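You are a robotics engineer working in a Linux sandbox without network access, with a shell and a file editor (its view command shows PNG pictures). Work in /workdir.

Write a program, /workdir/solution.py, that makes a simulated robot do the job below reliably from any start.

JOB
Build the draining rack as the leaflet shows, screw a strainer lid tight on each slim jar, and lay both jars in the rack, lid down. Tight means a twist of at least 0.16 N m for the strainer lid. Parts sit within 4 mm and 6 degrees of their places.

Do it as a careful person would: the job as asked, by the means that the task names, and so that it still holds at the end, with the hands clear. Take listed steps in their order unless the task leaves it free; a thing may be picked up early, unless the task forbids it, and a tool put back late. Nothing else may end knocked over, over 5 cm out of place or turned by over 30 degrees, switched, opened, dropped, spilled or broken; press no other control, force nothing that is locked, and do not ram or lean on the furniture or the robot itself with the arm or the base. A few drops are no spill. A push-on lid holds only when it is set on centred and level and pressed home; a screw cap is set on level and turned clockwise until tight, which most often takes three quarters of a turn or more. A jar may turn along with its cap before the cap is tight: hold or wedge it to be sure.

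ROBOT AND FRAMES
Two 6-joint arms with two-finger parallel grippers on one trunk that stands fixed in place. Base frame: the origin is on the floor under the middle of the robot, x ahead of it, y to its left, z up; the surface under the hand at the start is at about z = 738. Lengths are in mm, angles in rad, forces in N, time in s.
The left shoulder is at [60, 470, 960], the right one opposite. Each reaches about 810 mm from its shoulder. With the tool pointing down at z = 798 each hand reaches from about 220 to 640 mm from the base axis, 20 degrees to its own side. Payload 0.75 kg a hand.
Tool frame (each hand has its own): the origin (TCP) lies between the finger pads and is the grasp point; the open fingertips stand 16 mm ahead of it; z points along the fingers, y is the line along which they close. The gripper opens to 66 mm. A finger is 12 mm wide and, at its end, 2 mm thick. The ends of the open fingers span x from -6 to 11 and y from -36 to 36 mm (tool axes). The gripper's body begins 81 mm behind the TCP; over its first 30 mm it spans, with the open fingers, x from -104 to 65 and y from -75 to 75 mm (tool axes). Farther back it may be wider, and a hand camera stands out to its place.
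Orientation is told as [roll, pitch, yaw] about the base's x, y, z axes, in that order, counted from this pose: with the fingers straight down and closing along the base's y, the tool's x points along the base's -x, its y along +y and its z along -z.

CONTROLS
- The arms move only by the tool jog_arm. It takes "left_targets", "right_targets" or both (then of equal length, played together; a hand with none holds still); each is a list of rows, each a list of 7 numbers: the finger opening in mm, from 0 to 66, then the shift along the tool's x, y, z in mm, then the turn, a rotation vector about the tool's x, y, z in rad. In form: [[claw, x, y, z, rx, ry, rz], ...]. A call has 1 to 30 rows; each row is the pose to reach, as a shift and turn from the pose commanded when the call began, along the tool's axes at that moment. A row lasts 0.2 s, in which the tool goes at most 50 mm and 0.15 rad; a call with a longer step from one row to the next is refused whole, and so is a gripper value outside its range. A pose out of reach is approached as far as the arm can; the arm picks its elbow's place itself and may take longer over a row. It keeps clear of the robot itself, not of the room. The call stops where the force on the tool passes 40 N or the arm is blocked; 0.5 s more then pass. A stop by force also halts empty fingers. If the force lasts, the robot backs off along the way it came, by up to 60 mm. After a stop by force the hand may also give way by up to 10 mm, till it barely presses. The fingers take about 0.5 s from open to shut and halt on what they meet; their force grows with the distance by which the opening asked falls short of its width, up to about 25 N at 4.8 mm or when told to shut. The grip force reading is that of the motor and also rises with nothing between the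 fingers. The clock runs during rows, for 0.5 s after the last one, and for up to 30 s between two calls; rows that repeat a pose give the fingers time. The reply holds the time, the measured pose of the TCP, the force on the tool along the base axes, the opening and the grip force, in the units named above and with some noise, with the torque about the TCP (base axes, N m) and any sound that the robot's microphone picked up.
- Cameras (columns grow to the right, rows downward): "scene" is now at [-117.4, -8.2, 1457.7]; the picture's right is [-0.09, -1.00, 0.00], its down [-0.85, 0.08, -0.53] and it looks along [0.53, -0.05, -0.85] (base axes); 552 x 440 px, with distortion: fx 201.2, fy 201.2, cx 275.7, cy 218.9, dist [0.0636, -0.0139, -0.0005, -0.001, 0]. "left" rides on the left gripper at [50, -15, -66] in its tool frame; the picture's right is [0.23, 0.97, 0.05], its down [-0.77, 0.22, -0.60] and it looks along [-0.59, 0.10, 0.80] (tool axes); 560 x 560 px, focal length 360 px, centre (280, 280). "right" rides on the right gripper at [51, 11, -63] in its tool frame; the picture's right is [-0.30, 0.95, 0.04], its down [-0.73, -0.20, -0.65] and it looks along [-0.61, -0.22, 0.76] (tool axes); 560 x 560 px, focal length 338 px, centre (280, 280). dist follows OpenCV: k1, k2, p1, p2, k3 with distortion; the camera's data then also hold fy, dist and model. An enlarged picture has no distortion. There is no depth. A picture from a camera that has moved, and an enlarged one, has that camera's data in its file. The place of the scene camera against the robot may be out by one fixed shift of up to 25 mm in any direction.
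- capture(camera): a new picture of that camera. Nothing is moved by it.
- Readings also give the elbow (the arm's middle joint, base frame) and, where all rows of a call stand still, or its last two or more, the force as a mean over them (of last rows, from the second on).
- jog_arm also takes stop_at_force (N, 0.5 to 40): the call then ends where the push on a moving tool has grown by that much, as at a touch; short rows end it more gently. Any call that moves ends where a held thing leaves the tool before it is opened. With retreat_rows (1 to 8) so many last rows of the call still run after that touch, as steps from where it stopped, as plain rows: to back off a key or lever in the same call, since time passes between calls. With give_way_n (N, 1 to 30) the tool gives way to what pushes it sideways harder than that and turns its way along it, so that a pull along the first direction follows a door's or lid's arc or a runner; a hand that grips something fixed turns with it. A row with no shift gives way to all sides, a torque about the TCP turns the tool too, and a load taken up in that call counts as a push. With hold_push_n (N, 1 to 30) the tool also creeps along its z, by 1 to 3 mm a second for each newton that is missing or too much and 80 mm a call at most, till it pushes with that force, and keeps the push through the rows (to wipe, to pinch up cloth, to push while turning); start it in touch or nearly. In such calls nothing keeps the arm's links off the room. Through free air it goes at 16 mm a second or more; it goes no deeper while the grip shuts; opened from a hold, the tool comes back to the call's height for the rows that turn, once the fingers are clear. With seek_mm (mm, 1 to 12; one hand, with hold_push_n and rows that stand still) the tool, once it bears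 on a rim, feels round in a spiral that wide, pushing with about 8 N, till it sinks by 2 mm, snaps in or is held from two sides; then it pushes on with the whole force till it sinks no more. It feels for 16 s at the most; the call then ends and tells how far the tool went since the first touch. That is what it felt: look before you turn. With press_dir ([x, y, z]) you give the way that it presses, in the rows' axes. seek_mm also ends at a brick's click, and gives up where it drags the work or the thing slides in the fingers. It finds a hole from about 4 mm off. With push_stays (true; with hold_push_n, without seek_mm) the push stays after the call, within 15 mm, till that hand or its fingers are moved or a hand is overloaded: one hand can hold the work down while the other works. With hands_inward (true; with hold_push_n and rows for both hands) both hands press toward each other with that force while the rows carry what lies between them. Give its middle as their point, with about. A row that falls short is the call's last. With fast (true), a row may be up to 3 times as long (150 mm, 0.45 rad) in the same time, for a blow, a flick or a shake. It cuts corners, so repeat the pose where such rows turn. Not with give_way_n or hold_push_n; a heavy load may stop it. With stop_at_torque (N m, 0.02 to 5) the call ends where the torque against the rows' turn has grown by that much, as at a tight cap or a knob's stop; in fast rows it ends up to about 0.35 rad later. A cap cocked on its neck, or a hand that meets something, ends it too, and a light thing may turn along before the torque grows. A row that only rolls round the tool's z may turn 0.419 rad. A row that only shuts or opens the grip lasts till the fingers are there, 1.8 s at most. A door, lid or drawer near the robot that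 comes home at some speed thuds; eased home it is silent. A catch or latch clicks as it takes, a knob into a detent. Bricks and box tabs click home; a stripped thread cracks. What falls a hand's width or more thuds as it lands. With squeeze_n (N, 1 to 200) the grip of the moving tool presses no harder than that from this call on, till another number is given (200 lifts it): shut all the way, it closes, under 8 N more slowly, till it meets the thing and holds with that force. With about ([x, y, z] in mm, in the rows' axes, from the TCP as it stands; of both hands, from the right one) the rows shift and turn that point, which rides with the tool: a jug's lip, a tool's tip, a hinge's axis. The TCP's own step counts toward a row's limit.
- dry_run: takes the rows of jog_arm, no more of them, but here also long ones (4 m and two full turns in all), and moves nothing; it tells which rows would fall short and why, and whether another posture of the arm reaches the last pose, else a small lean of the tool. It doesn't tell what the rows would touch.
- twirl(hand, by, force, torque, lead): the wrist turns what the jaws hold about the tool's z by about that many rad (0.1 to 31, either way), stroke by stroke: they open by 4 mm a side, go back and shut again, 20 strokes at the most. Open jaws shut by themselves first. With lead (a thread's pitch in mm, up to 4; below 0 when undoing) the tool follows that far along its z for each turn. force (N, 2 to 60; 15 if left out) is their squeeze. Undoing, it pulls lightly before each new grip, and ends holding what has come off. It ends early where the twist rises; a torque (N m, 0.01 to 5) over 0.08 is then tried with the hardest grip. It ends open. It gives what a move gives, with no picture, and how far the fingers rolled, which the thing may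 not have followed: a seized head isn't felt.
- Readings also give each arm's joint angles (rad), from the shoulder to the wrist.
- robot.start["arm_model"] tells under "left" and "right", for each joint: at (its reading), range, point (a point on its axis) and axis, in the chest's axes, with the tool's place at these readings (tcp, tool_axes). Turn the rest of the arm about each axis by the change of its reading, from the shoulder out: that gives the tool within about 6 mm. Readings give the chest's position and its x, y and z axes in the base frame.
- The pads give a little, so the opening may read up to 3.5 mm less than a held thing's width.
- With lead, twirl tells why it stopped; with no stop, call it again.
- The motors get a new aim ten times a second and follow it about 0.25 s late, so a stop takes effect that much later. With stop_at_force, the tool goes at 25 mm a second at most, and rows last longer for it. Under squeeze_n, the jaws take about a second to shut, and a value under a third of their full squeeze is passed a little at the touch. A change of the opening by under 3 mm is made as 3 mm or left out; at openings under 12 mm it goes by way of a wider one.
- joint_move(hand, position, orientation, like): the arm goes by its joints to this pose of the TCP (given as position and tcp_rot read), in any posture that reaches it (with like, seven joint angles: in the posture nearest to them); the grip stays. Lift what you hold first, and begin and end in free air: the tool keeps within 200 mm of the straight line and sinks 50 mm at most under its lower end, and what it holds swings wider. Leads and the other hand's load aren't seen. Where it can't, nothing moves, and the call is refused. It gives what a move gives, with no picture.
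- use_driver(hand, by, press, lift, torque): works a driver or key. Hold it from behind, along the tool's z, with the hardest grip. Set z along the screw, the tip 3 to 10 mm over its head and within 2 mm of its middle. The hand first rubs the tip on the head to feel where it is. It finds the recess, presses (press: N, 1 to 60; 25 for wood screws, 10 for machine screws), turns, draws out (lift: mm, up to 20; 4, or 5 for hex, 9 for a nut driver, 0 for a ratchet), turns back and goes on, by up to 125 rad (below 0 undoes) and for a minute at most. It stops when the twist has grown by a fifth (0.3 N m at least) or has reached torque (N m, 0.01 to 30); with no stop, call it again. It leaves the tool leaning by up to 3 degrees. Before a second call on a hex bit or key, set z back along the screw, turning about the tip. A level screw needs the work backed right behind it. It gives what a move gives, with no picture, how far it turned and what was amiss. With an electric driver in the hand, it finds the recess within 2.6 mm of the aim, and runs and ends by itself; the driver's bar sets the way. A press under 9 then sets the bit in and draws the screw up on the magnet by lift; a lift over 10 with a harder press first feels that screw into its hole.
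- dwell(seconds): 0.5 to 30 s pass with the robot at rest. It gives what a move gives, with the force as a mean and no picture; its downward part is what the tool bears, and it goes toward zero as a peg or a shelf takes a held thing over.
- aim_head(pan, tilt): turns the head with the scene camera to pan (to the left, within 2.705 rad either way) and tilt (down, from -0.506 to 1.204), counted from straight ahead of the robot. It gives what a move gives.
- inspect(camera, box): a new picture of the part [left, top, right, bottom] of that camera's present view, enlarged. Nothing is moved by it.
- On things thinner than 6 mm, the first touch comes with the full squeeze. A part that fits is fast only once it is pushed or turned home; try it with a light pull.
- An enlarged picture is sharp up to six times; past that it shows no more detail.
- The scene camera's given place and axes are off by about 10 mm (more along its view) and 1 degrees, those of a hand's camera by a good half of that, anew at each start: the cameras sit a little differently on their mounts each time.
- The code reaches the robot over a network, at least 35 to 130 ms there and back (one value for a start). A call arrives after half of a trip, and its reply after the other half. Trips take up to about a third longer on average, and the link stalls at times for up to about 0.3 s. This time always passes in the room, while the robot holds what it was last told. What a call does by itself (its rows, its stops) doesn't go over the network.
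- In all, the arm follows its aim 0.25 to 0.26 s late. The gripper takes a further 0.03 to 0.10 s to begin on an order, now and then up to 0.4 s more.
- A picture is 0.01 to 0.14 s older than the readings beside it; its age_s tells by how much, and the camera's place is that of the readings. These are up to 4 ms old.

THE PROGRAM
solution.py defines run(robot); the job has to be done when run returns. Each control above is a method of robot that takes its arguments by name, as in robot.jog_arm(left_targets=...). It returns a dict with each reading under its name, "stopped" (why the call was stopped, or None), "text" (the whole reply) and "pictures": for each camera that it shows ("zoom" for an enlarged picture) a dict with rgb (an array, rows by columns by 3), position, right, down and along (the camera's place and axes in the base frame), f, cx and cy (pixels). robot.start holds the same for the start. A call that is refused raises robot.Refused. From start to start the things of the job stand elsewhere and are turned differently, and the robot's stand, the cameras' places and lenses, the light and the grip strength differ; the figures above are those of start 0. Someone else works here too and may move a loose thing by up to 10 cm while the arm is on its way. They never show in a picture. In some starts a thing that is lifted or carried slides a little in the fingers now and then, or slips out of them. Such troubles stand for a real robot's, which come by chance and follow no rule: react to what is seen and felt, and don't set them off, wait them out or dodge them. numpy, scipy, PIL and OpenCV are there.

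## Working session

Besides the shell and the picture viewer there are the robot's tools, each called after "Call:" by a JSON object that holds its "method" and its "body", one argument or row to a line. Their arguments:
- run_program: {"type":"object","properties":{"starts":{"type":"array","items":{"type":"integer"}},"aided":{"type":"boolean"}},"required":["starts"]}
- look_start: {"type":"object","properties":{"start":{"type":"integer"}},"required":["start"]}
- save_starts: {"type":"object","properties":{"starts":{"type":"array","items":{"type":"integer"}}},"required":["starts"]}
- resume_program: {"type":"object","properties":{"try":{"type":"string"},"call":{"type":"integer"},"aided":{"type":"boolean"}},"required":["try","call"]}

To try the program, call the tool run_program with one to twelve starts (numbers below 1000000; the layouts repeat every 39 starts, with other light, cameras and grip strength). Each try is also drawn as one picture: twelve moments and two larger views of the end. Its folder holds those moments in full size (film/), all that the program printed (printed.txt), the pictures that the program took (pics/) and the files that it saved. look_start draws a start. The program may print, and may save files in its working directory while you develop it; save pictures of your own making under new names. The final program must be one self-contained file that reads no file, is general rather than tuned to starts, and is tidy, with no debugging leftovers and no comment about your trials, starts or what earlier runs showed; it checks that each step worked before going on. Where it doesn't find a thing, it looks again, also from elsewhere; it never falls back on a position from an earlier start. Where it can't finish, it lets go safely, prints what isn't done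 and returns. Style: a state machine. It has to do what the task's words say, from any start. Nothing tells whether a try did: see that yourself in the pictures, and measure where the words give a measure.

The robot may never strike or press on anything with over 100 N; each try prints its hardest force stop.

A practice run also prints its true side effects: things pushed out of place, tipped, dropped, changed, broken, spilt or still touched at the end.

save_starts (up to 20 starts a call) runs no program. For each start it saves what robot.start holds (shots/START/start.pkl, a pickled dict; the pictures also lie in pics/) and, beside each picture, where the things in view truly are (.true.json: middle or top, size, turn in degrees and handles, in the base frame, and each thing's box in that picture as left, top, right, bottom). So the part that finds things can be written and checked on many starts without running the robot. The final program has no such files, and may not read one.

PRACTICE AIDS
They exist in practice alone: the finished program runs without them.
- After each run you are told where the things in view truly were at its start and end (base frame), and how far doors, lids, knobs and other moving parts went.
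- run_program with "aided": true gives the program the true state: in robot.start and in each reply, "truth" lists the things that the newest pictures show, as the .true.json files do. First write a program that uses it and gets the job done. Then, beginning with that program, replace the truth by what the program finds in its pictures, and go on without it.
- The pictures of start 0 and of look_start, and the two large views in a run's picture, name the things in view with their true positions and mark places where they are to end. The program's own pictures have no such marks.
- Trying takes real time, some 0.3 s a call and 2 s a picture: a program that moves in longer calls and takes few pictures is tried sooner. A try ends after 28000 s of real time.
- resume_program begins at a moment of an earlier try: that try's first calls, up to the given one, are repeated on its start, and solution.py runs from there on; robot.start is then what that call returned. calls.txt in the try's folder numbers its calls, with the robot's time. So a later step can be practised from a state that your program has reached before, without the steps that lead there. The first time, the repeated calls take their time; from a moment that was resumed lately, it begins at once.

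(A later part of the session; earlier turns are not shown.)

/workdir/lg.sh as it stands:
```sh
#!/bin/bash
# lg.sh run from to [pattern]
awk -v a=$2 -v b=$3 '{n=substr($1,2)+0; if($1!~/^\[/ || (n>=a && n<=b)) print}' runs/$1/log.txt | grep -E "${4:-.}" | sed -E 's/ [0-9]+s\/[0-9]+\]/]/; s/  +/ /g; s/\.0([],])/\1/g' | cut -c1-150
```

```bash
cd /workdir && ./lg.sh 039_start101 0 99999 'STATE|PRINT|MOVED|SLID|LOST|FOOT_OFF|SHIFTED|REFUTED|UNSURE' | head -120
```

```text
[0] STATE survey
[41] STATE search
[50] STATE draw_base
[65] SHIFTED base [-0.3 -6.6 -0.4 -0.1 -0.2 -6.7]
[68] SHIFTED base [ 0.3 -5.8 -0.1 -0.1 -0.1 -4.9]
[81] STATE check
[84] STATE draw_base
[98] SHIFTED base [ 1.2 4.3 0.1 -0. 0. -0.9]
[107] SHIFTED base [ 7.1 -3.5 0.5 0. -0.1 -6.1]
[110] SHIFTED base [ 3.5 -3.6 0.5 -0.3 0.2 -2.7]
[113] SHIFTED base [-3.1 2.8 -0.2 0. -0.1 2.6]
[116] SHIFTED base [-11. 0.7 0.1 -0. 0. 10.5]
[123] STATE check
[126] STATE take_side
[141] STATE slot_side
[151] FOOT_OFFSETS [-0.78 -8.2 15.95 -0.07 -7.19 31.93] lean -1.0
[155] FOOT_OFFSETS [-0.36 -7.96 4.32 0.2 -7.01 19.88] lean -0.9
[159] FOOT_OFFSETS [ 0.54 -2.48 2.57 0.83 -1.56 17.96] lean -0.8
[163] SLID side [-0.1 -3.7 2. -4.1 -0. -0.2]
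[163] FOOT_OFFSETS [ 0.25 -3.38 -1.15 0.44 -2.24 15.87] lean -1.0
[167] FOOT_OFFSETS [-0.03 -0.53 1.92 0.54 0.38 17.2 ] lean -0.7
[171] SLID side [-0. -3.8 2.3 -4.3 -0. -0.2]
[171] FOOT_OFFSETS [ 0.25 -0.99 -0.78 0.76 0.1 15.86] lean -0.8
[175] FOOT_OFFSETS [ 0.1 1.83 1.2 0.45 2.67 15.81] lean -0.7
[179] SLID side [ 0. -4. 2.4 -4.5 0.1 -0. ]
[179] FOOT_OFFSETS [ 0.15 1.08 -0.45 1.22 2.16 16.08] lean -1.2
[183] FOOT_OFFSETS [ 0.41 1.97 0.97 0.48 2.8 15.48] lean -0.8
[187] SLID side [-0.2 -3.7 1.8 -4.3 0. -0.1]
[187] FOOT_OFFSETS [-0.13 1.56 -0.39 0.57 2.55 15.47] lean -1.5
[191] FOOT_OFFSETS [-0.05 3.92 2.31 0.42 4.68 16.21] lean -1.1
[195] SLID side [-0.2 -3.8 1.5 -4.3 -0.1 0. ]
[195] FOOT_OFFSETS [-0.31 2.93 -0.21 0.26 3.8 14.66] lean -1.5
[195] PRINT slot_side: the side stays on the end of its slot
[195] STATE recover
[198] STATE check
[201] STATE slot_side
[213] FOOT_OFFSETS [-0.02 -9.7 16.01 0.86 -8.72 31.82] lean -1.0
[217] FOOT_OFFSETS [ 0.19 -8.9 4.71 0.66 -7.96 20.18] lean -1.0
[221] FOOT_OFFSETS [ 0.34 -1.79 2.93 0.14 -0.8 18.86] lean -1.2
[225] FOOT_OFFSETS [-0.7 -1.43 -0.36 -0.35 -0.55 14.58] lean -1.3
[229] FOOT_OFFSETS [ 0.05 -1.27 1.28 0.29 -0.4 16.21] lean -1.0
[233] FOOT_OFFSETS [-0.54 -0.07 1.22 0.38 0.67 14.9 ] lean -1.4
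[237] FOOT_OFFSETS [-0.01 -0.46 2.32 0.72 0.46 17.67] lean -0.8
[241] FOOT_OFFSETS [-0.35 0.37 0.06 0.33 1.23 14.83] lean -1.4
[245] FOOT_OFFSETS [-0.38 0.17 2.14 0.87 1.03 16.87] lean -0.9
[249] SLID side [-0.1 -3.3 2.2 -3.5 0.2 -0.4]
[249] FOOT_OFFSETS [-0.15 2.38 0.52 0.22 3.18 14.86] lean -1.2
[253] FOOT_OFFSETS [-0.15 0.5 1.57 0.51 1.34 16.22] lean -0.8
[257] FOOT_OFFSETS [-0.35 4.68 1.3 -0.11 5.33 14.15] lean -1.2
[257] PRINT slot_side: the side stays on the end of its slot
[257] STATE recover
[260] STATE check
[263] STATE slot_side
[274] FOOT_OFFSETS [-1.27 -8.65 15.33 -0.85 -7.63 31.46] lean -1.2
[278] FOOT_OFFSETS [-1.25 -7.34 16.54 -0.7 -6.44 31.72] lean -1.2
[282] FOOT_OFFSETS [ 0.59 -9.36 15.44 1.27 -8.36 31.4 ] lean -0.7
[286] FOOT_OFFSETS [ 0.52 -9.05 4.43 0.77 -8.03 20.59] lean -0.7
[290] FOOT_OFFSETS [ 0.48 -1.13 3.18 0.68 -0.2 18.57] lean -0.9
[294] FOOT_OFFSETS [ 0.27 0.17 1.92 -0. 0.71 13.59] lean -1.0
[298] FOOT_OFFSETS [-0.2 -1.86 3.81 0.91 -0.85 19.82] lean -0.9
[302] FOOT_OFFSETS [-0.08 0.15 1.84 0.36 0.58 12.24] lean -1.1
[306] FOOT_OFFSETS [ 0.44 -2.04 2.65 0.05 -1.02 18.8 ] lean -1.0
[310] FOOT_OFFSETS [-0.16 1.15 0.57 -0.14 1.52 10.36] lean -1.1
[314] SLID side [-0.8 -5.1 2.9 -6. 0.2 -1.1]
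[314] FOOT_OFFSETS [-0.13 -3.16 -3.04 -1.51 -2.51 9.8 ] lean -1.5
[318] SLID side [ 0.5 -6.1 4.5 -6.7 -0.5 -0.5]
[318] FOOT_OFFSETS [-0.2 -3.96 -2.52 -0.97 -3.13 11.98] lean -1.3
[322] SLID side [-0.2 -5.6 3.4 -5.9 0.2 -0.5]
[322] FOOT_OFFSETS [-0.47 -5.42 -1.6 -0.95 -4.65 12.41] lean -2.1
[322] PRINT slot_side: the side does not go down into its slot
[322] STATE recover
[325] STATE check
[328] STATE pass_on
[345] SLID side [ 7. -2.1 1.2 -3.3 -7.5 1.9]
[349] PRINT pass_on: the fingers did not close on the side
[349] STATE recover
[354] STATE check
[357] STATE pass_on
[362] SLID side [-6.6 -1.8 0.8 -1.7 7.4 -1.4]
[378] PRINT pass_on: the fingers did not close on the side
[378] STATE recover
[383] STATE check
[386] STATE pass_on
[406] STATE slot_side
[416] FOOT_OFFSETS [ 0.16 -8.52 16.74 0.46 -7.56 32.4 ] lean -1.1
[420] FOOT_OFFSETS [-0.35 -8.51 4.94 -0.85 -7.59 20.21] lean -0.7
[424] FOOT_OFFSETS [-0.06 -1.05 1.16 0.21 -0.09 16.83] lean -1.0
[428] FOOT_OFFSETS [-0.15 0.8 1.09 -0.64 1.13 10.26] lean -1.1
[432] SLID side [ 1.7 -13. 3.4 -7.9 -0.7 -0.5]
[432] FOOT_OFFSETS [ 1.51 -9.7 -2.79 0.02 -8.48 14.81] lean -1.7
[436] SLID side [ 0.2 -7.1 6.1 -6.6 -0.4 0.1]
[436] FOOT_OFFSETS [ 0.95 -9.22 -2.15 0.32 -8.15 14.37] lean -1.5
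[440] SLID side [ 0.5 -8.3 6. -7.3 0. 0.2]
[440] FOOT_OFFSETS [ 0.46 -10.02 -2.83 0.73 -8.9 14.1 ] lean -0.9
[440] PRINT slot_side: the side does not go down into its slot
[440] STATE recover
[443] STATE check
[446] STATE slot_side
[456] FOOT_OFFSETS [-0.6 -9.29 15.9 -1.56 -8.21 32.49] lean -0.3
[460] FOOT_OFFSETS [-0.21 -8.35 4.1 0.34 -7.37 19.91] lean -1.1
[464] FOOT_OFFSETS [-0.26 -1.29 2.41 0.33 -0.37 17.71] lean -1.0
[468] FOOT_OFFSETS [ 0.24 -0.57 1.13 0.59 -0.26 10.01] lean -0.9
[472] FOOT_OFFSETS [ 0.51 -0.51 -0.96 0.5 -0.51 -0.08] lean -0.7
[479] STATE check
[482] STATE take_side
[496] STATE slot_side
[506] FOOT_OFFSETS [-0.41 -7.43 14.85 -1.22 -6.52 30.08] lean -1.3
[510] FOOT_OFFSETS [ 0.41 -7.25 4.4 -0.18 -6.3 20. ] lean -0.3
[514] FOOT_OFFSETS [ 0.27 -1.1 1.83 0.35 -0.1 17.8 ] lean -1.1
[518] FOOT_OFFSETS [ 0.17 -0.61 0.64 -0.71 -0.32 9.22] lean -1.1
[522] FOOT_OFFSETS [-0.05 0.22 -0.76 -0.96 0.23 -0.05] lean -0.8
[529] STATE check
[532] STATE take_rail
[547] STATE lay_rail
[572] STATE check
[575] STATE take_rail
[592] STATE lay_rail
[617] STATE check
[620] STATE take_rail
[634] STATE lay_rail
```

```bash
cd /workdir && cat src/74_sides.py src/80_mishaps.py src/90_job.py
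```

```text
# ---------------------------------------------------------------- standing the sides in their slots

SIDE_TOPS = ((25, 80), (32, 95), (0, 67), (38, 102), (-20, 57), (57, 102), (-54, 50))  # on the top edge, best first
SIDE_OPENING = 13.0
SLOTS = (-SLOT_X, SLOT_X)
SLOT_DEPTH = SLOT_TOP - TRAY_FLOOR
FOOT = np.array([(0, 64.0, 0), (0, -64.0, 0)])


def foot_offsets(side, base, slot):
    """How far the foot's corners, first the one under the high end, are from their places in a slot."""
    return apply(inverse(base.place) @ side.place, FOOT) - FOOT - (slot, 0, TRAY_FLOOR)


def outward_lean(side, base, slot):
    return np.arcsin(side.place[:3, 2] @ base.place[:3, 0]) * np.sign(slot)


def stands_in_slot(scene, side, slot):
    within, lean = (10.0, 12 * DEG) if scene.covered(side) else (2.8, 5.5 * DEG)
    seated = np.abs(foot_offsets(side, scene.base, slot)).max() < within
    return seated and abs(outward_lean(side, scene.base, slot)) < lean


def slotted(scene):
    """For each slot the side that has been left in it, or None."""
    sides = scene.resting('side')
    return {slot: next((side for side in sides if stands_in_slot(scene, side, slot)), None) for slot in SLOTS}


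def side_pose(slot, height=0.0, inset=0.0, tilt=0.0, across=0.0):
    """A side's pose on the base, leaning a little inward, by the place of the foot corner under its high end."""
    R = rot_y(-np.sign(slot) * DEG) @ rot_x(-tilt * DEG)
    return pose(R, (slot + across, 64 - inset, TRAY_FLOOR + height)) @ shift(y=-64)


def open_slot(scene, arm, T, margin=0.02):
    """The first empty slot in which the arm can stand a side when the tool has the pose T on it, or None."""
    for slot in [slot for slot, side in slotted(scene).items() if not side]:
        goal = scene.base.place @ side_pose(slot) @ T
        if goal[2, 2] < -0.6 and min(arm.room(goal), arm.room(backed_off(goal, 70))) > margin:
            return slot
    return None


def top_grips(scene, arm, place):
    """Grips over a side's top edge, as deep as may be and best such that the arm gets it into a slot."""
    for (rank, (y, z)), lean, roll in product(enumerate(SIDE_TOPS), (0, -0.2, 0.2, -0.45, 0.45), (0, np.pi)):
        fitting = open_slot(scene, arm, from_above((0, y, z - 24), roll, lean, 16), 0.07) is not None
        for depth in (32, 24, 17, 12):
            T = from_above((0, y, z - depth), roll, lean, 16)
            if z - depth >= 28 and HULLS['side'].gaps(inverse(T), HAND_CLOUD).min() >= 8:
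                merit = 8 * fitting + depth / 8 - 0.3 * rank - 0.1 * roll - 3 * abs(lean)
                yield Grip(T, WIDTHS['side'], SIDE_OPENING, 70, merit)


def face_grips(scene, arm, place):
    """Also grips over a side's ends and foot, which leave the top free for the other hand."""
    yield from top_grips(scene, arm, place)
    for (y, z, angle), roll in product(((34, 22, -90), (-34, 18, 90), (-25, 28, 180), (40, 25, -135)), (0, np.pi)):
        T = pose(rot_x(angle * DEG), (0, y, z)) @ from_above((0, 0, 0), roll, 0, 16)
        yield Grip(T, WIDTHS['side'], SIDE_OPENING, 70, 4.5)


def side_grips(scene, arm, place):
    """A side that lies flat is pinched edgewise, one finger in a notch and the other at its end."""
    yield from face_grips(scene, arm, place)
    for (y, z), face, roll, lean, depth in product(NOTCHES, (-1, 1), (-1, 1), (0, -0.35, 0.35), (13, 8, 2)):
        wall, end = y + NOTCH_RADIUS * np.sign(y), 64 * np.sign(y)
        ear = pose(rot_y(face * np.pi / 2), (0, (wall + end) / 2, z + 4.5))
        T = ear @ from_above((0, 0, 0), roll * np.pi / 2, lean, depth)
        yield Grip(T, abs(end - wall), abs(end - wall) + 8.5, 55, -5 - depth / 1.5 - 4 * abs(lean) - abs(y) / 40)


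def take_side(scene):
    scene.take(scene.right, [side for side in scene.all('side') if side not in slotted(scene).values()], side_grips, 35)


def slot_side(scene):
    """Lets one foot corner find the slot, slides it to the slot's end and tips the side down."""
    arm, base = scene.carrier, scene.base
    helper, side, slot = scene.other(arm), arm.load, open_slot(scene, arm, inverse(arm.load.T))

    def move(*place, along=0.0, down=0.0):
        push = base.place[:3, :3] @ (0, along, -down)
        arm.line(arm.bringing(base.place @ side_pose(slot, *place)), 3.0, free=False, push=push)
        scene.measure((helper, None, arm), side, base)
        return foot_offsets(side, base, slot)

    def corner_enters():
        """Aims from just above the slot; a corner that lands on the very edge of a wall is slid off it."""
        for _ in range(3):
            aside, _, height = move(SLOT_DEPTH + 3.5, 8, 7)[0]
            if abs(aside) < 0.8:
                break
        for slide in (0, 0.6, 1.2):
            aside, _, height = move(4.5, 8, 7, -slide * np.sign(aside))[0]
            if height < SLOT_DEPTH - 3 or abs(aside) > 2:
                break
        return height < SLOT_DEPTH - 3 and abs(aside) < 2.5

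    scene.park(helper)
    scene.travel(arm, arm.bringing(base.place @ side_pose(slot, SLOT_DEPTH + 15, 8, 7)))
    scene.watch(helper, apply(base.place, (slot, 0, 45)), 90 * DEG, 40 * DEG)
    scene.measure((helper, None, arm), side, base)
    if not any(corner_enters() for _ in range(4)):
        raise Trouble('the side does not find its slot')
    for along in (0.5, 1.5, 2.5, 4, 6):
        at_end = move(1.5, 1, 7, along=along)[0, 1] > -2.4 - along / 4
        if at_end and move(1, 0.5, 3.5, along=along)[1, 2] < SLOT_DEPTH - 1.5:
            break
    else:
        raise Trouble('the side stays on the end of its slot')
    for down in (2, 4, 8):
        if move(0, 0, 0, down=down)[:, 2].max() < 1.8:
            break
    if not stands_in_slot(scene, side, slot):
        raise Trouble('the side does not go down into its slot')
    leave_side(scene, slot)


def leave_side(scene, slot):
    arm, side, base = scene.carrier, scene.carrier.load, scene.base
    for push in (10, 0):
        arm.line(arm.bringing(base.place @ side_pose(slot)), 3.0, free=False, push=-push * EZ)
    scene.let_go(arm, 24, 70, onto=base)
    side.loosen(doubt(0.5, (0.3, 2, 0.3)))
    scene.measure((scene.other(arm), None, arm), side, base)


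def splayed(scene):
    """The slots whose sides lean outward so far that the rails' end caps would land on them."""
    return [slot for slot, side in slotted(scene).items() if outward_lean(side, scene.base, slot) > 1.3 * DEG]


def right_side(scene):
    slot = splayed(scene)[0]
    scene.take(scene.right, [slotted(scene)[slot]], top_grips, 0)
    leave_side(scene, slot)


# ---------------------------------------------------------------- loads that cannot be used as they are held

OFFER_PLACES = ((400, 0, 250), (330, 0, 290))
TAKING_GRIPS = {'side': face_grips, 'lid': turning_grips, 'jar': standing_grips, 'closed jar': standing_grips}


def offer(scene, giver, grips):
    """The pose in which to hold a load out so that the other hand gets the best grip on it."""
    now, options = scene.belief.snapshot(), []
    for place, inward, pitch, roll in product(OFFER_PLACES, (90, 120), (10, 45), range(0, 360, 90)):
        T = scene.table.place @ shift(*place) @ from_beside(inward * DEG * SIDE_SIGN[giver.hand], pitch * DEG, 0)
        T = T @ pose(rot_z(roll * DEG))
        if giver.room(T) > 0.1 and scene.room(giver, T) > 20:
            giver.tool.moved_to(giver.tool.motor_angles(T))
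            options += [(option[0], T) for option in scene.grip_options(scene.other(giver), giver.load, grips)]
            scene.belief.restore(now)
    return best_of(options, 'the hands cannot meet')[0]


def pass_on(scene):
    """Gives the load to the other hand, which takes it by its free end."""
    giver, thing = scene.carrier, scene.carrier.load
    taker, grips = scene.other(giver), TAKING_GRIPS[thing.kind]
    scene.park(taker)
    scene.travel(giver, offer(scene, giver, grips), 25.0)
    scene.measure((None, giver), thing)
    grip = best_of(scene.grip_options(taker, thing, grips), 'the hands cannot meet')[-1]
    scene.close_in(taker, thing, grip, giver)
    taker.take_over(thing, grip)
    giver.load = None
    scene.let_go(giver, min(giver.span + 8.5, FULL_OPEN), 60)
    thing.loosen(thing.about_parent(SLIDING / 4))
    scene.measure((giver, None, taker), thing)
    scene.park(giver)


def put_down(scene):
    """Frees a hand on a clear spot of the table, as near to the right arm as a lid has to be."""
    arm, thing, places = scene.carrier, scene.carrier.load, []
    if not scene.other(arm).load:
        scene.park(scene.other(arm))
    for x, y in product((300, 360, 420), range(-440, 480, 40)):
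        T = scene.table.place @ shift(x, y, -HULLS[thing.kind].corners[:, 2].min())
        if -y * SIDE_SIGN[arm.hand] > (0 if arm is scene.left and thing.kind == 'lid' else 170):
            home = SHOULDERS['right'] if thing.kind == 'lid' else thing.at
            places.append((scene.standing_room(thing, T) - norm(T[:3, 3] - home) / 10, T))
    scene.set_down(arm, places, 70)


# ---------------------------------------------------------------- the job as a state machine

WORK = {step.__name__: step for step in (
    draw_base, take_side, slot_side, right_side, take_rail, lay_rail, take_jar, stand_jar, hold_jar, take_lid, set_lid,
    screw_lid, put_jar_aside, take_closed_jar, lay_jar, pass_on, put_down)}
MOST_VISITS, MOST_TROUBLES = 9, 14
BASE_STANDS, BOARD_STANDS = ((0, 52), (-0.7, 44), (0.7, 58)), ((1.7, 65), (0, 62), (-1.7, 65))
OPENING_STEPS = {'base': 'draw_base', 'sides': 'take_side', 'rails': 'take_rail', 'jars': 'take_closed_jar'}


def things_to_do(scene):
    """What is left of the job, in the leaflet's order."""
    sides = scene.all('base') and all(slotted(scene).values())
    rails = sides and all(notched(scene))
    done = {'sides': sides, 'rails': rails, 'lids': len(scene.all('closed jar')) == COUNTS['jar'],
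            'jars': rails and all(bedded(scene).values())}
    return [part for part in done if not done[part]]


def step_for_load(scene, part):
    """What to do with the thing in hand while this part of the job is due."""
    arm, load = scene.carrier, scene.carrier.load
    if load.kind in ROUND and load_tilt(arm) > 102 * DEG and not scene.other(arm).load:
        return 'pass_on'
    if (part, load.kind) == ('sides', 'side'):
        return 'slot_side' if open_slot(scene, arm, inverse(load.T)) else 'pass_on'
    if (part, load.kind) == ('rails', 'rail'):
        return 'lay_rail'
    if (part, load.kind) == ('lids', 'jar'):
        return 'take_lid' if jar_is_steadied(scene) else 'stand_jar'
    if (part, load.kind) == ('lids', 'lid'):
        if lid_is_set(scene):
            return 'screw_lid'
        if load_tilt(arm) <= MOST_LID_TILT and arm is scene.right:
            return 'set_lid' if jar_is_steadied(scene) else 'hold_jar' if stationed(scene) else 'put_down'
    if load.kind == 'closed jar':
        return 'lay_jar' if part == 'jars' and bay_options(scene) else 'put_jar_aside'
    return 'put_down'


class Job:
    """Each state is a method here or a function in WORK; a trouble in any of them leads to `recover`."""

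    def __init__(self, robot):
        self.robot, self.scene = robot, Workplace(robot)
        self.visits, self.surveyed = Counter(), False

    def survey(self):
        """Finds the things with the head's camera and lets each hand learn its errors by looking at them."""
        scene = self.scene
        for arm in scene.arms:
            arm.anchor()
            scene.park(arm)
        scene.start_afresh()
        scene.aim_head()
        views = scene.overview()
        for kind in ('lid', 'jar', 'rail', 'base'):
            scene.discover(kind, views)
        for arm, own in ((scene.left, scene.all('rail')), (scene.right, scene.all('lid', 'jar'))):
            scene.find_fingers(arm)
            for things, stands in ((scene.all('base'), BASE_STANDS), (own, BOARD_STANDS)):
                if things:
                    scene.go_round(arm, middle_of(things), stands)
            scene.park(arm)
        found = list(scene.things)
        scene.take_stock(scene.overview())
        if scene.things != found and self.visits['survey'] < 3:
            raise Trouble('something was moved while the hands took their bearings')
        self.surveyed = True
        return 'search'

    def check(self):
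        self.scene.take_stock(self.scene.overview())
        return 'search' if self.scene.wanted else 'decide'

    def search(self):
        """Looks for what is missing where it should be and all over the table; it may also lie under something."""
        scene = self.scene
        for arm in scene.arms[::-1]:
            scene.park(arm)
        views = scene.overview()
        for kind in BOARD_LOADS:
            scene.discover_board(kind, views)
        hints = [apply(board.place, (92, 0, 0)) for board in scene.all('jar board')]
        hints.append(apply(scene.table.place, SWEEP[0]))
        for thing in scene.wanted:
            if thing in scene.missing:
                scene.seek(thing.kind, thing.middle if thing.parent else hints[0], views)
        for thing in scene.wanted:
            for arm in scene.arms:
                scene.park(arm)
            if not thing.parent or refuted(scene.look(thing, None)):
                print('A %s is nowhere to be seen.' % thing.kind)
                return 'give_up'
            scene.regain(thing)
        return 'decide'

    def decide(self):
        """The next step, by what is left to do and by what the hands hold."""
        scene = self.scene
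        part = (things_to_do(scene) + [None])[0]
        if part and not base_is_placed(scene):
            part = 'base'
        if scene.carrier.load:
            return step_for_load(scene, part)
        if part == 'rails' and splayed(scene) and self.visits['right_side'] < 4:
            return 'right_side'
        if part == 'lids':
            return 'take_lid' if stray_lids(scene) else 'hold_jar' if stationed(scene) else 'take_jar'
        return OPENING_STEPS.get(part, 'finish')

    def recover(self):
        scene = self.scene
        scene.disengage(scene.right, lid_is_set(scene))
        scene.disengage(scene.left, jar_is_steadied(scene))
        return 'check' if self.surveyed else 'survey'

    def finish(self):
        """With the hands clear, makes sure that everything has stayed in place."""
        scene = self.scene
        for arm in scene.arms:
            scene.park(arm)
        for thing in [scene.base] + scene.all('closed jar'):
            scene.look(thing, None)
        if self.check() == 'search' or things_to_do(scene):
            raise Trouble('not everything has stayed in place')
        print('The rack is built, and both jars lie in it with their lids tight.')
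        return 'done'

    def give_up(self):
        """Sets down what the hands hold, takes them clear and tells what is not done."""
        scene = self.scene
        self.attempt(self.recover)
        for arm in scene.arms[::-1]:
            if arm.load:
                self.attempt(put_down, scene)
            self.attempt(scene.park, arm)
        print('Not done: ' + ', '.join(things_to_do(scene) or ['the last check']))
        return 'done'

    def attempt(self, action, *arguments):
        """What the action gives, or 'recover' if it runs into trouble."""
        try:
            return action(*arguments)
        except (Trouble, self.robot.Refused) as trouble:
            print('%s: %s' % (action.__name__, trouble))
            return 'recover'

    def step(self, state):
        self.visits[state] += 1
        if self.visits['recover'] > MOST_TROUBLES or state in WORK and self.visits[state] > MOST_VISITS:
            return self.give_up()
        if state not in WORK:
            return self.attempt(getattr(self, state))
        failed = self.attempt(WORK[state], self.scene)
        return failed or ('decide' if self.scene.carrier.load else 'check')

    def run(self, state='survey'):
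        while state != 'done':
            state = self.step(state)


def run(robot):
    Job(robot).run()
```

```bash
cd /workdir && ./lg.sh 039_start99 684 756 '.' | head -120
```

```text
[684] match scene closed jar n=197 q=0.75 s=0.6 [-0.63 0.14 0.88 -0.23 0.33 0.05]
[684] match right closed jar n=284 q=0.58 s=1.3 [ 0.71 0.02 -0.56 0.14 -0.1 -0.14]
[684] match right closed jar n=282 q=0.60 s=0.6 [-0.1 0.59 -0.22 0.33 0.38 -0.1 ]
[684] match scene closed jar n=194 q=0.74 s=1.0 [ 0.08 -0.5 0.27 -0.44 -0.04 0.01]
[684] match right closed jar n=342 q=0.54 s=2.4 [-2.47 3.63 12.77 2.01 1.65 -0.08]
[684] match scene closed jar n=197 q=0.65 s=3.6 [ 0. -2.13 -0.13 -1.43 -0.24 0.04]
[684] match right closed jar n=298 q=0.38 s=2.4 [-0.13 -0.03 13.61 -0.41 0.08 -0.06]
[684] match scene closed jar n=195 q=0.51 s=4.6 [-6.51 2.3 22.95 1.7 5.03 -0.06]
[684] STATE lay_jar
[689] carried lid [373, -230, 858] -> [324, -14, 848] -108.0 134
[689] carried jar [373, -230, 808] -> [289, -15, 883] 79.0 134
[690] match left base n=0 q=0.00 s=0.0 [0. 0. 0. 0. 0. 0.]
[690] match scene base n=161 q=0.88 s=0.7 [-0.03 -0.15 0.02 -0. 0.01 -0.07]
[690] match right base n=102 q=0.73 s=1.2 [ 0.61 0.98 1.12 0.17 -0.13 0.05]
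[690] match left closed jar n=37 q=1.00 s=0.2 [-0.12 -0.13 -0.26 -0.11 -0.06 -0.01]
[690] match scene closed jar n=0 q=0.00 s=0.0 [0. 0. 0. 0. 0. 0.]
[690] match right closed jar n=311 q=0.50 s=0.7 [-0.27 0.14 0.78 0.07 0.19 -0.08]
[690] match right closed jar n=322 q=0.51 s=1.1 [-0.92 -1.55 -1.05 -0.23 0.68 0.06]
[690] match left closed jar n=38 q=0.99 s=1.1 [ 0.94 1.39 0.07 -0.12 0.16 -0.01]
[690] match scene closed jar n=0 q=0.00 s=0.0 [0. 0. 0. 0. 0. 0.]
[690] match right closed jar n=315 q=0.51 s=2.1 [ 4.11 -7.31 -6.15 -0.34 0.19 -0.01]
[690] match left closed jar n=36 q=0.99 s=1.0 [-1.1 0.05 -0.88 -0.06 -0.15 0.07]
[690] match scene closed jar n=0 q=0.00 s=0.0 [0. 0. 0. 0. 0. 0.]
[690] match right closed jar n=308 q=0.38 s=1.5 [ 2.47 -3.05 -3.02 -2.77 -1.96 -0. ]
[690] match left closed jar n=0 q=0.00 s=0.0 [0. 0. 0. 0. 0. 0.]
[690] match scene closed jar n=0 q=0.00 s=2.5 [ 3.05 -8.94 0.05 -3.88 -0.95 -0.19]
[693] carried jar [289, -15, 883] -> [287, -15, 863] 79.0 135
[693] carried lid [324, -14, 848] -> [323, -13, 827] -108.0 135
[694] match left base n=0 q=0.00 s=0.0 [0. 0. 0. 0. 0. 0.]
[694] match scene base n=186 q=0.86 s=0.4 [-0.01 -0.11 0.02 -0. 0.01 0.02]
[694] match right base n=134 q=0.63 s=0.5 [-0.01 0.23 -0.13 0.04 -0.01 0.06]
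[694] match left closed jar n=0 q=0.00 s=0.0 [0. 0. 0. 0. 0. 0.]
[694] match scene closed jar n=19 q=0.77 s=0.9 [-0.51 0.58 -0.08 0.28 0.2 -0.01]
[694] match right closed jar n=327 q=0.55 s=0.3 [-0.02 -0.02 0.11 0. 0.03 -0.05]
[694] match right closed jar n=319 q=0.55 s=0.5 [-0.25 0.22 1.41 -0.13 0.21 -0.02]
[694] match left closed jar n=0 q=0.00 s=0.0 [0. 0. 0. 0. 0. 0.]
[694] match scene closed jar n=19 q=0.74 s=1.1 [-0.37 0.61 -0.21 0.33 0.12 -0.01]
[694] match right closed jar n=332 q=0.53 s=2.4 [ 2.54 -4.84 -7.81 1.44 1.28 -0.1 ]
[694] match left closed jar n=0 q=0.00 s=0.0 [0. 0. 0. 0. 0. 0.]
[694] match scene closed jar n=21 q=0.75 s=2.1 [ 0.85 -1.07 0.29 -0.53 -0.26 0.13]
[694] match right closed jar n=363 q=0.29 s=1.4 [-1.8 3.05 5.84 -0.16 -0.17 0.01]
[694] match left closed jar n=0 q=0.00 s=0.0 [0. 0. 0. 0. 0. 0.]
[694] match scene closed jar n=20 q=0.79 s=3.1 [ 9.06 -13.7 -7.55 -3.73 -2.72 0.05]
[694] BAY_OFFSETS [ 2.13 16.07 -12.91 2.66 16.76 -12.91]
[697] carried lid [323, -13, 827] -> [322, -13, 814] -108.0 135
[697] carried jar [287, -15, 863] -> [287, -15, 849] 79.0 135
[698] match left base n=0 q=0.00 s=0.0 [0. 0. 0. 0. 0. 0.]
[698] match scene base n=183 q=0.86 s=0.4 [-0. -0.08 0.01 -0. 0.01 -0.02]
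[698] match right base n=173 q=0.79 s=0.5 [ 0.17 0.28 0.13 0.03 -0.02 -0. ]
[698] match left closed jar n=0 q=0.00 s=0.0 [0. 0. 0. 0. 0. 0.]
[698] match scene closed jar n=36 q=0.80 s=0.3 [ 0.01 0.16 -0.02 0.07 -0.01 0.05]
[698] match right closed jar n=339 q=0.56 s=0.3 [-0.01 -0.04 -0.09 -0.06 -0. -0.04]
[698] match right closed jar n=332 q=0.59 s=0.5 [ 0.06 0.97 1.33 0.48 0. -0.03]
[698] match left closed jar n=0 q=0.00 s=0.0 [0. 0. 0. 0. 0. 0.]
[698] match scene closed jar n=37 q=0.81 s=0.7 [-0.12 -0.28 0.15 -0.19 0.04 -0.03]
[698] match right closed jar n=342 q=0.55 s=2.5 [ 2.16 -3.18 -7.97 2.6 1.56 -0.07]
[698] match left closed jar n=0 q=0.00 s=0.0 [0. 0. 0. 0. 0. 0.]
[698] match scene closed jar n=50 q=0.26 s=0.1 [ 0.02 0.03 -0.03 0.03 -0. -0. ]
[698] match right closed jar n=310 q=0.37 s=2.3 [ 2.59 -3.19 -2.59 -3.69 -2.61 -0.01]
[698] match left closed jar n=0 q=0.00 s=0.0 [0. 0. 0. 0. 0. 0.]
[698] match scene closed jar n=36 q=0.81 s=3.3 [ 9.57 -14.28 -8.85 -3.58 -2.76 0.04]
[698] BAY_OFFSETS [ 1.57 6.74 -4.01 2.04 6.41 -4.02]
[701] carried jar [287, -15, 849] -> [289, -13, 850] 80.0 134
[701] carried lid [322, -13, 814] -> [324, -11, 815] -107.0 134
[702] match left base n=0 q=0.00 s=0.0 [0. 0. 0. 0. 0. 0.]
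[702] match scene base n=180 q=0.86 s=0.2 [-0.01 -0.02 0.02 -0. 0.01 -0.01]
[702] match right base n=157 q=0.64 s=0.9 [-0.08 -0.3 0.04 -0.03 -0. 0.05]
[702] match left closed jar n=0 q=0.00 s=0.0 [0. 0. 0. 0. 0. 0.]
[702] match scene closed jar n=28 q=0.77 s=0.9 [ 0.15 0.19 -0.09 0.08 -0.06 -0.03]
[702] match right closed jar n=329 q=0.56 s=0.8 [ 0.03 0.05 0.19 0.12 0.05 -0.05]
[702] match right closed jar n=317 q=0.57 s=0.5 [ 0.07 0.63 1.48 0.21 0.04 -0.03]
[702] match left closed jar n=0 q=0.00 s=0.0 [0. 0. 0. 0. 0. 0.]
[702] match scene closed jar n=28 q=0.74 s=0.2 [ 0.02 0.07 -0.03 0.05 -0.01 0.04]
[702] match right closed jar n=331 q=0.52 s=2.5 [ 2.38 -3.79 -7.69 2.25 1.48 -0.07]
[702] match left closed jar n=0 q=0.00 s=0.0 [0. 0. 0. 0. 0. 0.]
[702] match scene closed jar n=45 q=0.18 s=2.6 [-0.39 1.36 -0.49 0.83 0.16 -0.16]
[702] match right closed jar n=297 q=0.39 s=2.1 [ 3.14 -3.79 -5.04 -2.36 -1.94 -0.01]
[702] match left closed jar n=0 q=0.00 s=0.0 [0. 0. 0. 0. 0. 0.]
[702] match scene closed jar n=29 q=0.79 s=3.4 [ 9.78 -14.51 -8.78 -3.91 -3.02 0.04]
[702] BAY_OFFSETS [ 2.58 8.47 -3.06 4.22 9.62 -3.09]
[702] PRINT lay_jar: the jar does not go down into its bay
[702] STATE recover
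[705] STATE check
[706] carried jar [289, -13, 850] -> [290, -12, 875] 80.0 135
[706] carried lid [324, -11, 815] -> [325, -9, 840] -107.0 135
[708] match scene base n=67 q=0.82 s=0.2 [-0.11 0. 0. -0. -0. -0. ]
[708] match scene rail n=34 q=0.80 s=0.7 [ 0.08 -0.36 0.5 -0.01 0.1 -0.39]
[708] match scene rail n=163 q=0.69 s=0.4 [ 0.01 0.1 -0.63 0.05 -0.03 -0.15]
[708] match scene rail n=114 q=0.55 s=0.6 [ 0.24 -0.01 0.34 -0.08 0.21 -0.37]
[708] match scene closed jar n=0 q=0.00 s=0.0 [0. 0. 0. 0. 0. 0.]
[708] STATE lay_jar
[713] carried jar [290, -12, 875] -> [286, -15, 877] 79.0 136
[713] carried lid [325, -9, 840] -> [320, -14, 841] -108.0 136
[714] match left base n=0 q=0.00 s=0.0 [0. 0. 0. 0. 0. 0.]
[714] match scene base n=206 q=0.87 s=0.2 [ 0.04 0.02 0.01 -0. 0. 0.01]
[714] match right base n=120 q=0.72 s=0.8 [ 0.24 0.71 0.57 0.12 -0.07 0.07]
[714] match left closed jar n=0 q=0.00 s=0.0 [0. 0. 0. 0. 0. 0.]
[714] match scene closed jar n=96 q=0.77 s=0.3 [-0.12 -0.17 0.03 -0.29 -0.06 -0.05]
[714] match right closed jar n=324 q=0.52 s=0.5 [ 0.15 -0.1 0.11 0.08 -0. -0.01]
[714] match right closed jar n=316 q=0.53 s=1.0 [ 0.2 -0.82 3.26 -1.25 -0.09 -0.01]
[714] match left closed jar n=0 q=0.00 s=0.0 [0. 0. 0. 0. 0. 0.]
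[714] match scene closed jar n=96 q=0.76 s=2.0 [-0.49 1.16 -0.48 0.65 0.15 -0.08]
[714] match right closed jar n=319 q=0.52 s=2.0 [ 4.57 -7.79 -7.13 -0.67 -0.17 -0.02]
[714] match left closed jar n=0 q=0.00 s=0.0 [0. 0. 0. 0. 0. 0.]
[714] match scene closed jar n=97 q=0.78 s=1.3 [-0.43 0.71 -0.25 0.37 0.13 -0.11]
[714] match right closed jar n=337 q=0.31 s=2.2 [ 2.23 -6.76 -0.47 -4.51 -1.55 0.03]
[714] match left closed jar n=0 q=0.00 s=0.0 [0. 0. 0. 0. 0. 0.]
[714] match scene closed jar n=104 q=0.61 s=3.1 [ 9.72 -15.16 -8.95 -6.63 -4.25 -0.04]
[717] carried jar [286, -15, 877] -> [288, -14, 871] 80.0 134
[717] carried lid [320, -14, 841] -> [324, -11, 836] -108.0 134
[718] match left base n=0 q=0.00 s=0.0 [0. 0. 0. 0. 0. 0.]
[718] match scene base n=209 q=0.88 s=0.2 [-0. -0. 0.02 -0. 0.01 -0.01]
[718] match right base n=105 q=0.75 s=0.6 [ 0.3 -0.1 0.04 -0.04 -0.05 -0.05]
[718] match left closed jar n=0 q=0.00 s=0.0 [0. 0. 0. 0. 0. 0.]
[718] match scene closed jar n=99 q=0.76 s=0.3 [ 0.03 0.08 -0. -0.01 -0.04 -0.04]
[718] match right closed jar n=322 q=0.53 s=0.6 [-0.08 0.04 0.15 0.09 0.1 -0.03]
[718] match right closed jar n=317 q=0.53 s=0.5 [-0.12 -0.08 1.66 -0.38 0.1 -0.01]
[718] match left closed jar n=0 q=0.00 s=0.0 [0. 0. 0. 0. 0. 0.]
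[718] match scene closed jar n=99 q=0.74 s=0.9 [ 0.04 0.46 -0.17 0.26 -0.02 0. ]
[718] match right closed jar n=316 q=0.52 s=2.1 [ 4.33 -7.32 -7.29 -0.18 0.06 -0.01]
```

```bash
cd /workdir && cat src/50_arm.py; cat dev/rd.py; ./py dev/rd.py 039_start99 right 684 756
```

```text
# ---------------------------------------------------------------- moving an arm

FULL_OPEN = 66.0


class Trouble(Exception):
    """A step did not work out; the state machine looks again and decides how to go on."""


def read_pose(reply, hand):
    return pose(Rotation.from_euler('xyz', reply[hand + '_tcp_rot']).as_matrix() @ DOWN, reply[hand + '_position'])


def eased(count):
    """Shares of a way for rows that start and end gently, at most 1 / count apart."""
    count = max(int(np.ceil(count)), 1)
    speeds = np.ones(count) if count < 3 else np.r_[0.3, 0.7, np.ones(count - 2), 0.65, 0.3, 0.1]
    return np.cumsum(speeds) / speeds.sum()


class Arm:
    """Moves the true tool frame, leading the soft joints by what gravity and friction take."""
    SOFTNESS = np.array([1.5, 2.85, 2.9, 12.0, 12.0, 60.0]) * 1e-3
    FRICTION = np.array([2.5, 2.0, 2.0, 3.0, 4.0, 4.5]) * 1e-3
    LOAD_FRICTION = np.array([0, 1.9, 1.9, 0, 4.0, 0]) * 1e-3

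    def __init__(self, robot, hand):
        self.robot, self.hand, self.reply = robot, hand, robot.start
        self.command = read_pose(robot.start, hand)
        self.command_known = False
        self.lens = robot.start['pictures'][hand]
        self.mount = inverse(self.command) @ View(self.lens).told
        self.claw = self.span = FULL_OPEN
        self.tool = self.camera = self.load = None
        self.sticking = np.ones((2, 6))

    def enrol(self, belief):
        self.tool = Tool(belief, self.hand, backward(self.hand, read_pose(self.reply, self.hand)))
        self.camera = Node(belief, self.tool, self.mount, doubt((4, 4, 8), 0.5))

    @property
    def width(self):
        return self.reply[self.hand + '_gripper_width']

    @property
    def place(self):
        return self.tool.place

    @property
    def gripping(self):
        """Whether the fingers stand as far apart as the thing that they were last shut on is wide."""
        return -4.5 < self.width - self.span < 2.5 and self.width > 1

    def note(self, reply):
        self.reply = reply
        self.tool.moved_to(backward(self.hand, read_pose(reply, self.hand)))

    def lead(self, q, directions):
        """How far the command must lie ahead of these angles for the joints to move in these directions."""
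        torques = holding_torques(self.hand, q)
        friction = (self.FRICTION + self.LOAD_FRICTION * np.abs(torques)) * np.where(directions > 0, *self.sticking)
        return self.SOFTNESS * torques + directions * friction

    def lose_command(self):
        self.command = forward(self.hand, self.tool.q + self.lead(self.tool.q, np.zeros(6)))
        self.command_known = False

    def anchor(self):
        """In free air: makes the commanded pose known again by giving it outright."""
        if self.command_known:
            return
        q = self.tool.q + self.lead(self.tool.q, np.zeros(6))
        T = forward(self.hand, q)
        angles = Rotation.from_matrix(T[:3, :3] @ DOWN).as_euler('xyz')
        try:
            self.note(self.robot.joint_move(hand=self.hand, position=T[:3, 3].tolist(), orientation=angles.tolist(),
                                            like=np.insert(q, 2, 0).tolist()))
        except self.robot.Refused:
            return
        self.command, self.command_known = T, True

    def send(self, commands, **options):
        """Plays commanded poses as rows; gives the reason if the robot stopped early."""
        steps, last = [], self.command
        for T in commands:
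            way = to_twist(inverse(last) @ T)
            count = int(max(norm(way[:3]) / 48, norm(way[3:]) / 0.145)) + 1
            steps += [blend(last, T, (k + 1) / count) for k in range(count)]
            last = T
        for first in range(0, len(steps), 30):
            part = steps[first:first + 30]
            rows = [[float(self.claw), *to_twist(inverse(self.command) @ T).tolist()] for T in part]
            self.note(self.robot.jog_arm(**{self.hand + '_targets': rows}, **options))
            self.command = part[-1]
            if self.reply['stopped'] or 'out of reach' in self.reply['text']:
                self.lose_command()
                return self.reply['stopped'] or 'the %s hand fell short' % self.hand
        return None

    def follow(self, path, free=True, push=np.zeros(3)):
        """Takes the motors along a list of angles, pressing with the force `push` (N) on what is in the way."""
        q = self.tool.q
        beyond = np.maximum(JOINT_LOW - [q, *path], [q, *path] - JOINT_HIGH).max(axis=1)
        if beyond.max() > max(beyond[0], 0) + 0.15 or np.abs(np.diff([q, *path], axis=0)).max() > 1:
            raise Trouble('the %s arm cannot bend that way' % self.hand)
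        rest = self.lead(q, np.zeros(6))
        ahead = backward(self.hand, self.command) - q - rest
        directions = np.clip(ahead / np.abs(self.lead(q, np.where(ahead > 0, 1, -1)) - rest), -1, 1)
        commands, turned_at = [], q
        push = push + (WEIGHTS[self.load.kind] if self.load else 0) * EZ
        for goal in path:
            moving = np.abs(goal - turned_at) > 6e-4
            directions = np.where(moving, np.sign(goal - turned_at), directions)
            turned_at = np.where(moving, goal, turned_at)
            tool, _, points, axes = chain(self.hand, goal)
            press = self.SOFTNESS * (np.cross(axes, tool[:3, 3] - points) @ push) * 1e-3
            led = goal + self.lead(goal, directions) + press
            commands.append(forward(self.hand, np.clip(led, JOINT_LOW + 0.003, JOINT_HIGH - 0.003)))
        stopped = self.send(commands + commands[-1:] * 2)
        if stopped:
            raise Trouble(stopped)
        if free and self.command_known:
            self.learn_friction(path[-1], directions, np.abs(self.tool.q - q) > 3e-3)

    def learn_friction(self, goal, directions, moved):
        assumed = np.abs(self.lead(goal, directions) - self.lead(goal, np.zeros(6)))
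        for j in np.flatnonzero(moved & (np.abs(directions) == 1)):
            short = (goal[j] - self.tool.q[j]) * directions[j] / assumed[j]
            side = int(directions[j] < 0)
            self.sticking[side, j] = np.clip(self.sticking[side, j] * (1 + 0.3 * np.clip(short, -0.5, 0.5)), 0.3, 2.5)

    def room(self, T):
        return joint_room(self.tool.motor_angles(T))

    def line_path(self, start, goal, step):
        """Angles for rows that go straight from one pose to another, by about `step` mm a row."""
        way = to_twist(inverse(start) @ goal)
        count = max(norm(way[:3]), 250 * norm(way[3:])) / step
        return [self.tool.motor_angles(blend(start, goal, share)) for share in eased(count)]

    def escape_path(self, start, goal, step):
        """Like a line's path, but the tool gives way where the arm's reach or a joint's range ends."""
        path = np.unwrap(self.line_path(start, within_reach(self.hand, goal), step), axis=0)
        return list(np.clip(path, np.minimum(JOINT_LOW + 0.04, path[0]), np.maximum(JOINT_HIGH - 0.04, path[0])))

    def withdraw(self, T, step):
        self.follow(self.escape_path(self.place, T, step), free=False)

    def line(self, T, step=20.0, **options):
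        self.follow(self.line_path(self.place, T, step), **options)

    def reach(self, T, step=20.0, within=1.0, tries=3):
        """Moves straight to a pose and corrects until the readings agree with it."""
        self.line(T, step)
        for _ in range(tries):
            if self.miss(T) <= within:
                break
            self.line(T, 4.0)

    def shut(self, thing, width):
        self.span = width
        self.grip(0.0)
        if not self.gripping:
            raise Trouble('the fingers did not close on the %s' % thing.kind)

    def take_over(self, thing, grip):
        """Shuts the fingers, which push the thing into their middle; it rides with the tool from now on."""
        self.shut(thing, grip.width)
        thing.hand_over(self.tool)
        thing.loosen(thing.about_parent(doubt((0.7, 2, 0.7), (1.5, 0.3, 1.5))))
        pinched, closing = grip.T[:3, 3] * SPINES[thing.kind], thing.T[1, :3]
        centred = shift(y=-apply(thing.T, pinched)[1]) @ thing.T
        thing.pin(centred, np.r_[closing, np.cross(pinched, closing)][None] / 0.4)
        self.load = thing

    def bringing(self, T):
        """The tool's pose that gives the load this pose."""
        return T @ inverse(self.load.T)

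    def miss(self, T):
        way = to_twist(inverse(self.place) @ T)
        return max(norm(way[:3]), 100 * norm(way[3:]))

    def swing_path(self, start, goal, step=35.0):
        """Angles for rows that go from one posture to another by the joints."""
        poses = [forward(self.hand, start + (goal - start) * share) for share in np.linspace(0, 1, 7)]
        ways = [to_twist(inverse(A) @ B) for A, B in zip(poses, poses[1:])]
        count = 6 * max(max(norm(way[:3]), 270 * norm(way[3:])) for way in ways) / step
        return [start + (goal - start) * share for share in eased(max(count, np.abs(goal - start).max() / 0.15))]

    def grip(self, opening, **options):
        self.claw = opening
        stopped = self.send([self.command] * 3, **options)
        if stopped:
            raise Trouble(stopped)

    def points(self, T, width=None, loaded=True):
        """Points on the elbow, the forearm, the hand and its load when the tool has this pose."""
        width, q = self.width if width is None else width, backward(self.hand, T)
        fore = chain(self.hand, q)[1]
        points = [apply(T, HAND_CLOUD), apply(fore, FOREARM_CLOUD), apply(upper_arm(fore, q), UPPER_ARM[1].corners)]
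        points += [apply(T @ shift(y=side * width / 2), FINGER_CLOUDS[side]) for side in (-1, 1)]
        if self.load and loaded:
            points.append(apply(T @ self.load.T, CLOUDS[self.load.kind]))
        return np.vstack(points)

    def fingers(self):
        return [(FINGERS[side], self.place @ shift(y=side * self.width / 2)) for side in (-1, 1)]

    def limbs(self):
        """The shapes of the whole arm with their places."""
        tool, fore = self.tool.links()[:2]
        return self.fingers() + [(HAND, tool), (FOREARM, fore), (UPPER_ARM, upper_arm(fore, self.tool.q))]


"""readings: rd.py run hand from to"""
from again import *
Dev.offline=1;run,h,a,b=sys.argv[1],sys.argv[2],int(sys.argv[3]),int(sys.argv[4])
first=min(int(f.split('job')[-1][:-4]) for f in glob.glob(f'/workdir/runs/{run}/job*.pkl'))
for n,(name,kw,r) in enumerate([x for x in records(run) if not isinstance(x[2],str)],first):
    if a<=n<=b and name!='inspect' and (h+'_targets' in kw or name!='jog_arm'):
        print(n,len(kw.get(h+'_targets',[])),*r[h+'_position'],'F',*r[h+'_force'],'M',*r[h+'_torque'],'w',r[h+'_gripper_width'],'q',*np.round(np.delete(r[h+'_joint angles'],2),2),r.get('sound') or '')
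685 30 354.2 -100.9 940.8 F -6.2 -5.8 -0.9 M 0.1 -0.07 -0.11 w 54.9 q 0.58 0.87 0.98 0.94 1.99 -0.36 
686 24 310.1 -18.8 870.6 F 0.9 1.5 -0.4 M -0.02 0.09 0.09 w 54.9 q 0.84 1.12 0.56 0.68 1.97 0.86 
691 13 308.1 -18.1 850.5 F 0.7 -0.9 -0.3 M -0.05 0.07 0.06 w 54.9 q 0.84 1.14 0.59 0.68 1.92 0.82 
695 10 307.6 -18.5 837.0 F 3.4 3.7 -0.9 M -0.07 0.08 0.08 w 54.9 q 0.84 1.18 0.57 0.68 1.92 0.82 
699 8 310.0 -16.4 838.5 F 4.6 4.3 -0.8 M -0.04 0.07 0.08 w 54.9 q 0.84 1.18 0.56 0.68 1.92 0.81 
703 0 309.9 -16.4 838.5 F 4.9 5.3 -2.1 M -0.04 0.12 0.05 w 54.9 q 0.84 1.18 0.56 0.68 1.92 0.81 
704 11 311.6 -14.9 863.0 F 4.0 4.4 -4.3 M 0.03 -0.14 -0.08 w 54.9 q 0.84 1.18 0.46 0.7 2.0 0.87 
705 0 311.6 -14.9 863.0 F 4.7 4.4 -4.9 M 0.02 -0.16 -0.08 w 54.9 q 0.84 1.18 0.46 0.7 2.0 0.87 
710 5 306.7 -18.9 863.9 F 7.6 7.3 -4.0 M -0.06 0.09 0.06 w 54.9 q 0.84 1.14 0.56 0.7 1.97 0.85 
715 11 309.5 -16.7 858.8 F -0.3 -1.1 -1.9 M -0.01 0.05 0.03 w 54.9 q 0.84 1.14 0.57 0.69 1.94 0.83 
719 13 307.1 -18.5 838.4 F 3.6 2.7 -0.9 M -0.03 0.09 0.06 w 54.9 q 0.84 1.17 0.58 0.68 1.92 0.81 
723 9 310.0 -15.1 842.1 F 3.7 4.7 -2.0 M -0.02 0.11 0.07 w 54.9 q 0.84 1.17 0.56 0.68 1.92 0.81 
727 0 310.0 -15.1 842.1 F 4.1 4.8 -0.8 M -0.02 0.09 0.09 w 54.9 q 0.84 1.17 0.56 0.68 1.92 0.81 
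728 10 311.5 -13.6 865.6 F 1.8 1.5 -4.7 M 0.05 -0.18 -0.09 w 54.9 q 0.84 1.18 0.45 0.71 2.0 0.87 
729 0 311.5 -13.6 865.6 F 1.6 2.2 -4.0 M 0.01 -0.13 -0.04 w 54.9 q 0.84 1.18 0.45 0.71 2.0 0.87 
734 6 305.9 -18.2 866.0 F 10.5 10.1 -5.0 M -0.03 0.11 0.1 w 54.9 q 0.84 1.12 0.59 0.7 1.95 0.84 
739 12 308.3 -19.5 848.7 F -7.3 -8.2 -0.2 M -0.02 0.03 0.04 w 54.9 q 0.83 1.16 0.57 0.69 1.94 0.83 
743 9 310.6 -16.4 850.0 F 5.6 6.1 -1.5 M -0.02 0.09 0.1 w 54.9 q 0.83 1.16 0.56 0.69 1.93 0.82 
747 13 307.5 -18.5 832.2 F -3.0 -3.4 -0.5 M -0.01 0.02 0.03 w 54.9 q 0.84 1.17 0.6 0.68 1.9 0.79 
751 3 307.6 -17.9 832.1 F -5.1 -6.4 0.9 M 0.1 -0.03 -0.11 w 66.0 q 0.84 1.17 0.6 0.68 1.9 0.8 
752 13 310.4 -22.5 907.5 F -0.7 -0.4 -2.7 M 0.05 -0.11 -0.08 w 66.0 q 0.83 1.06 0.55 0.72 2.01 0.89 
```

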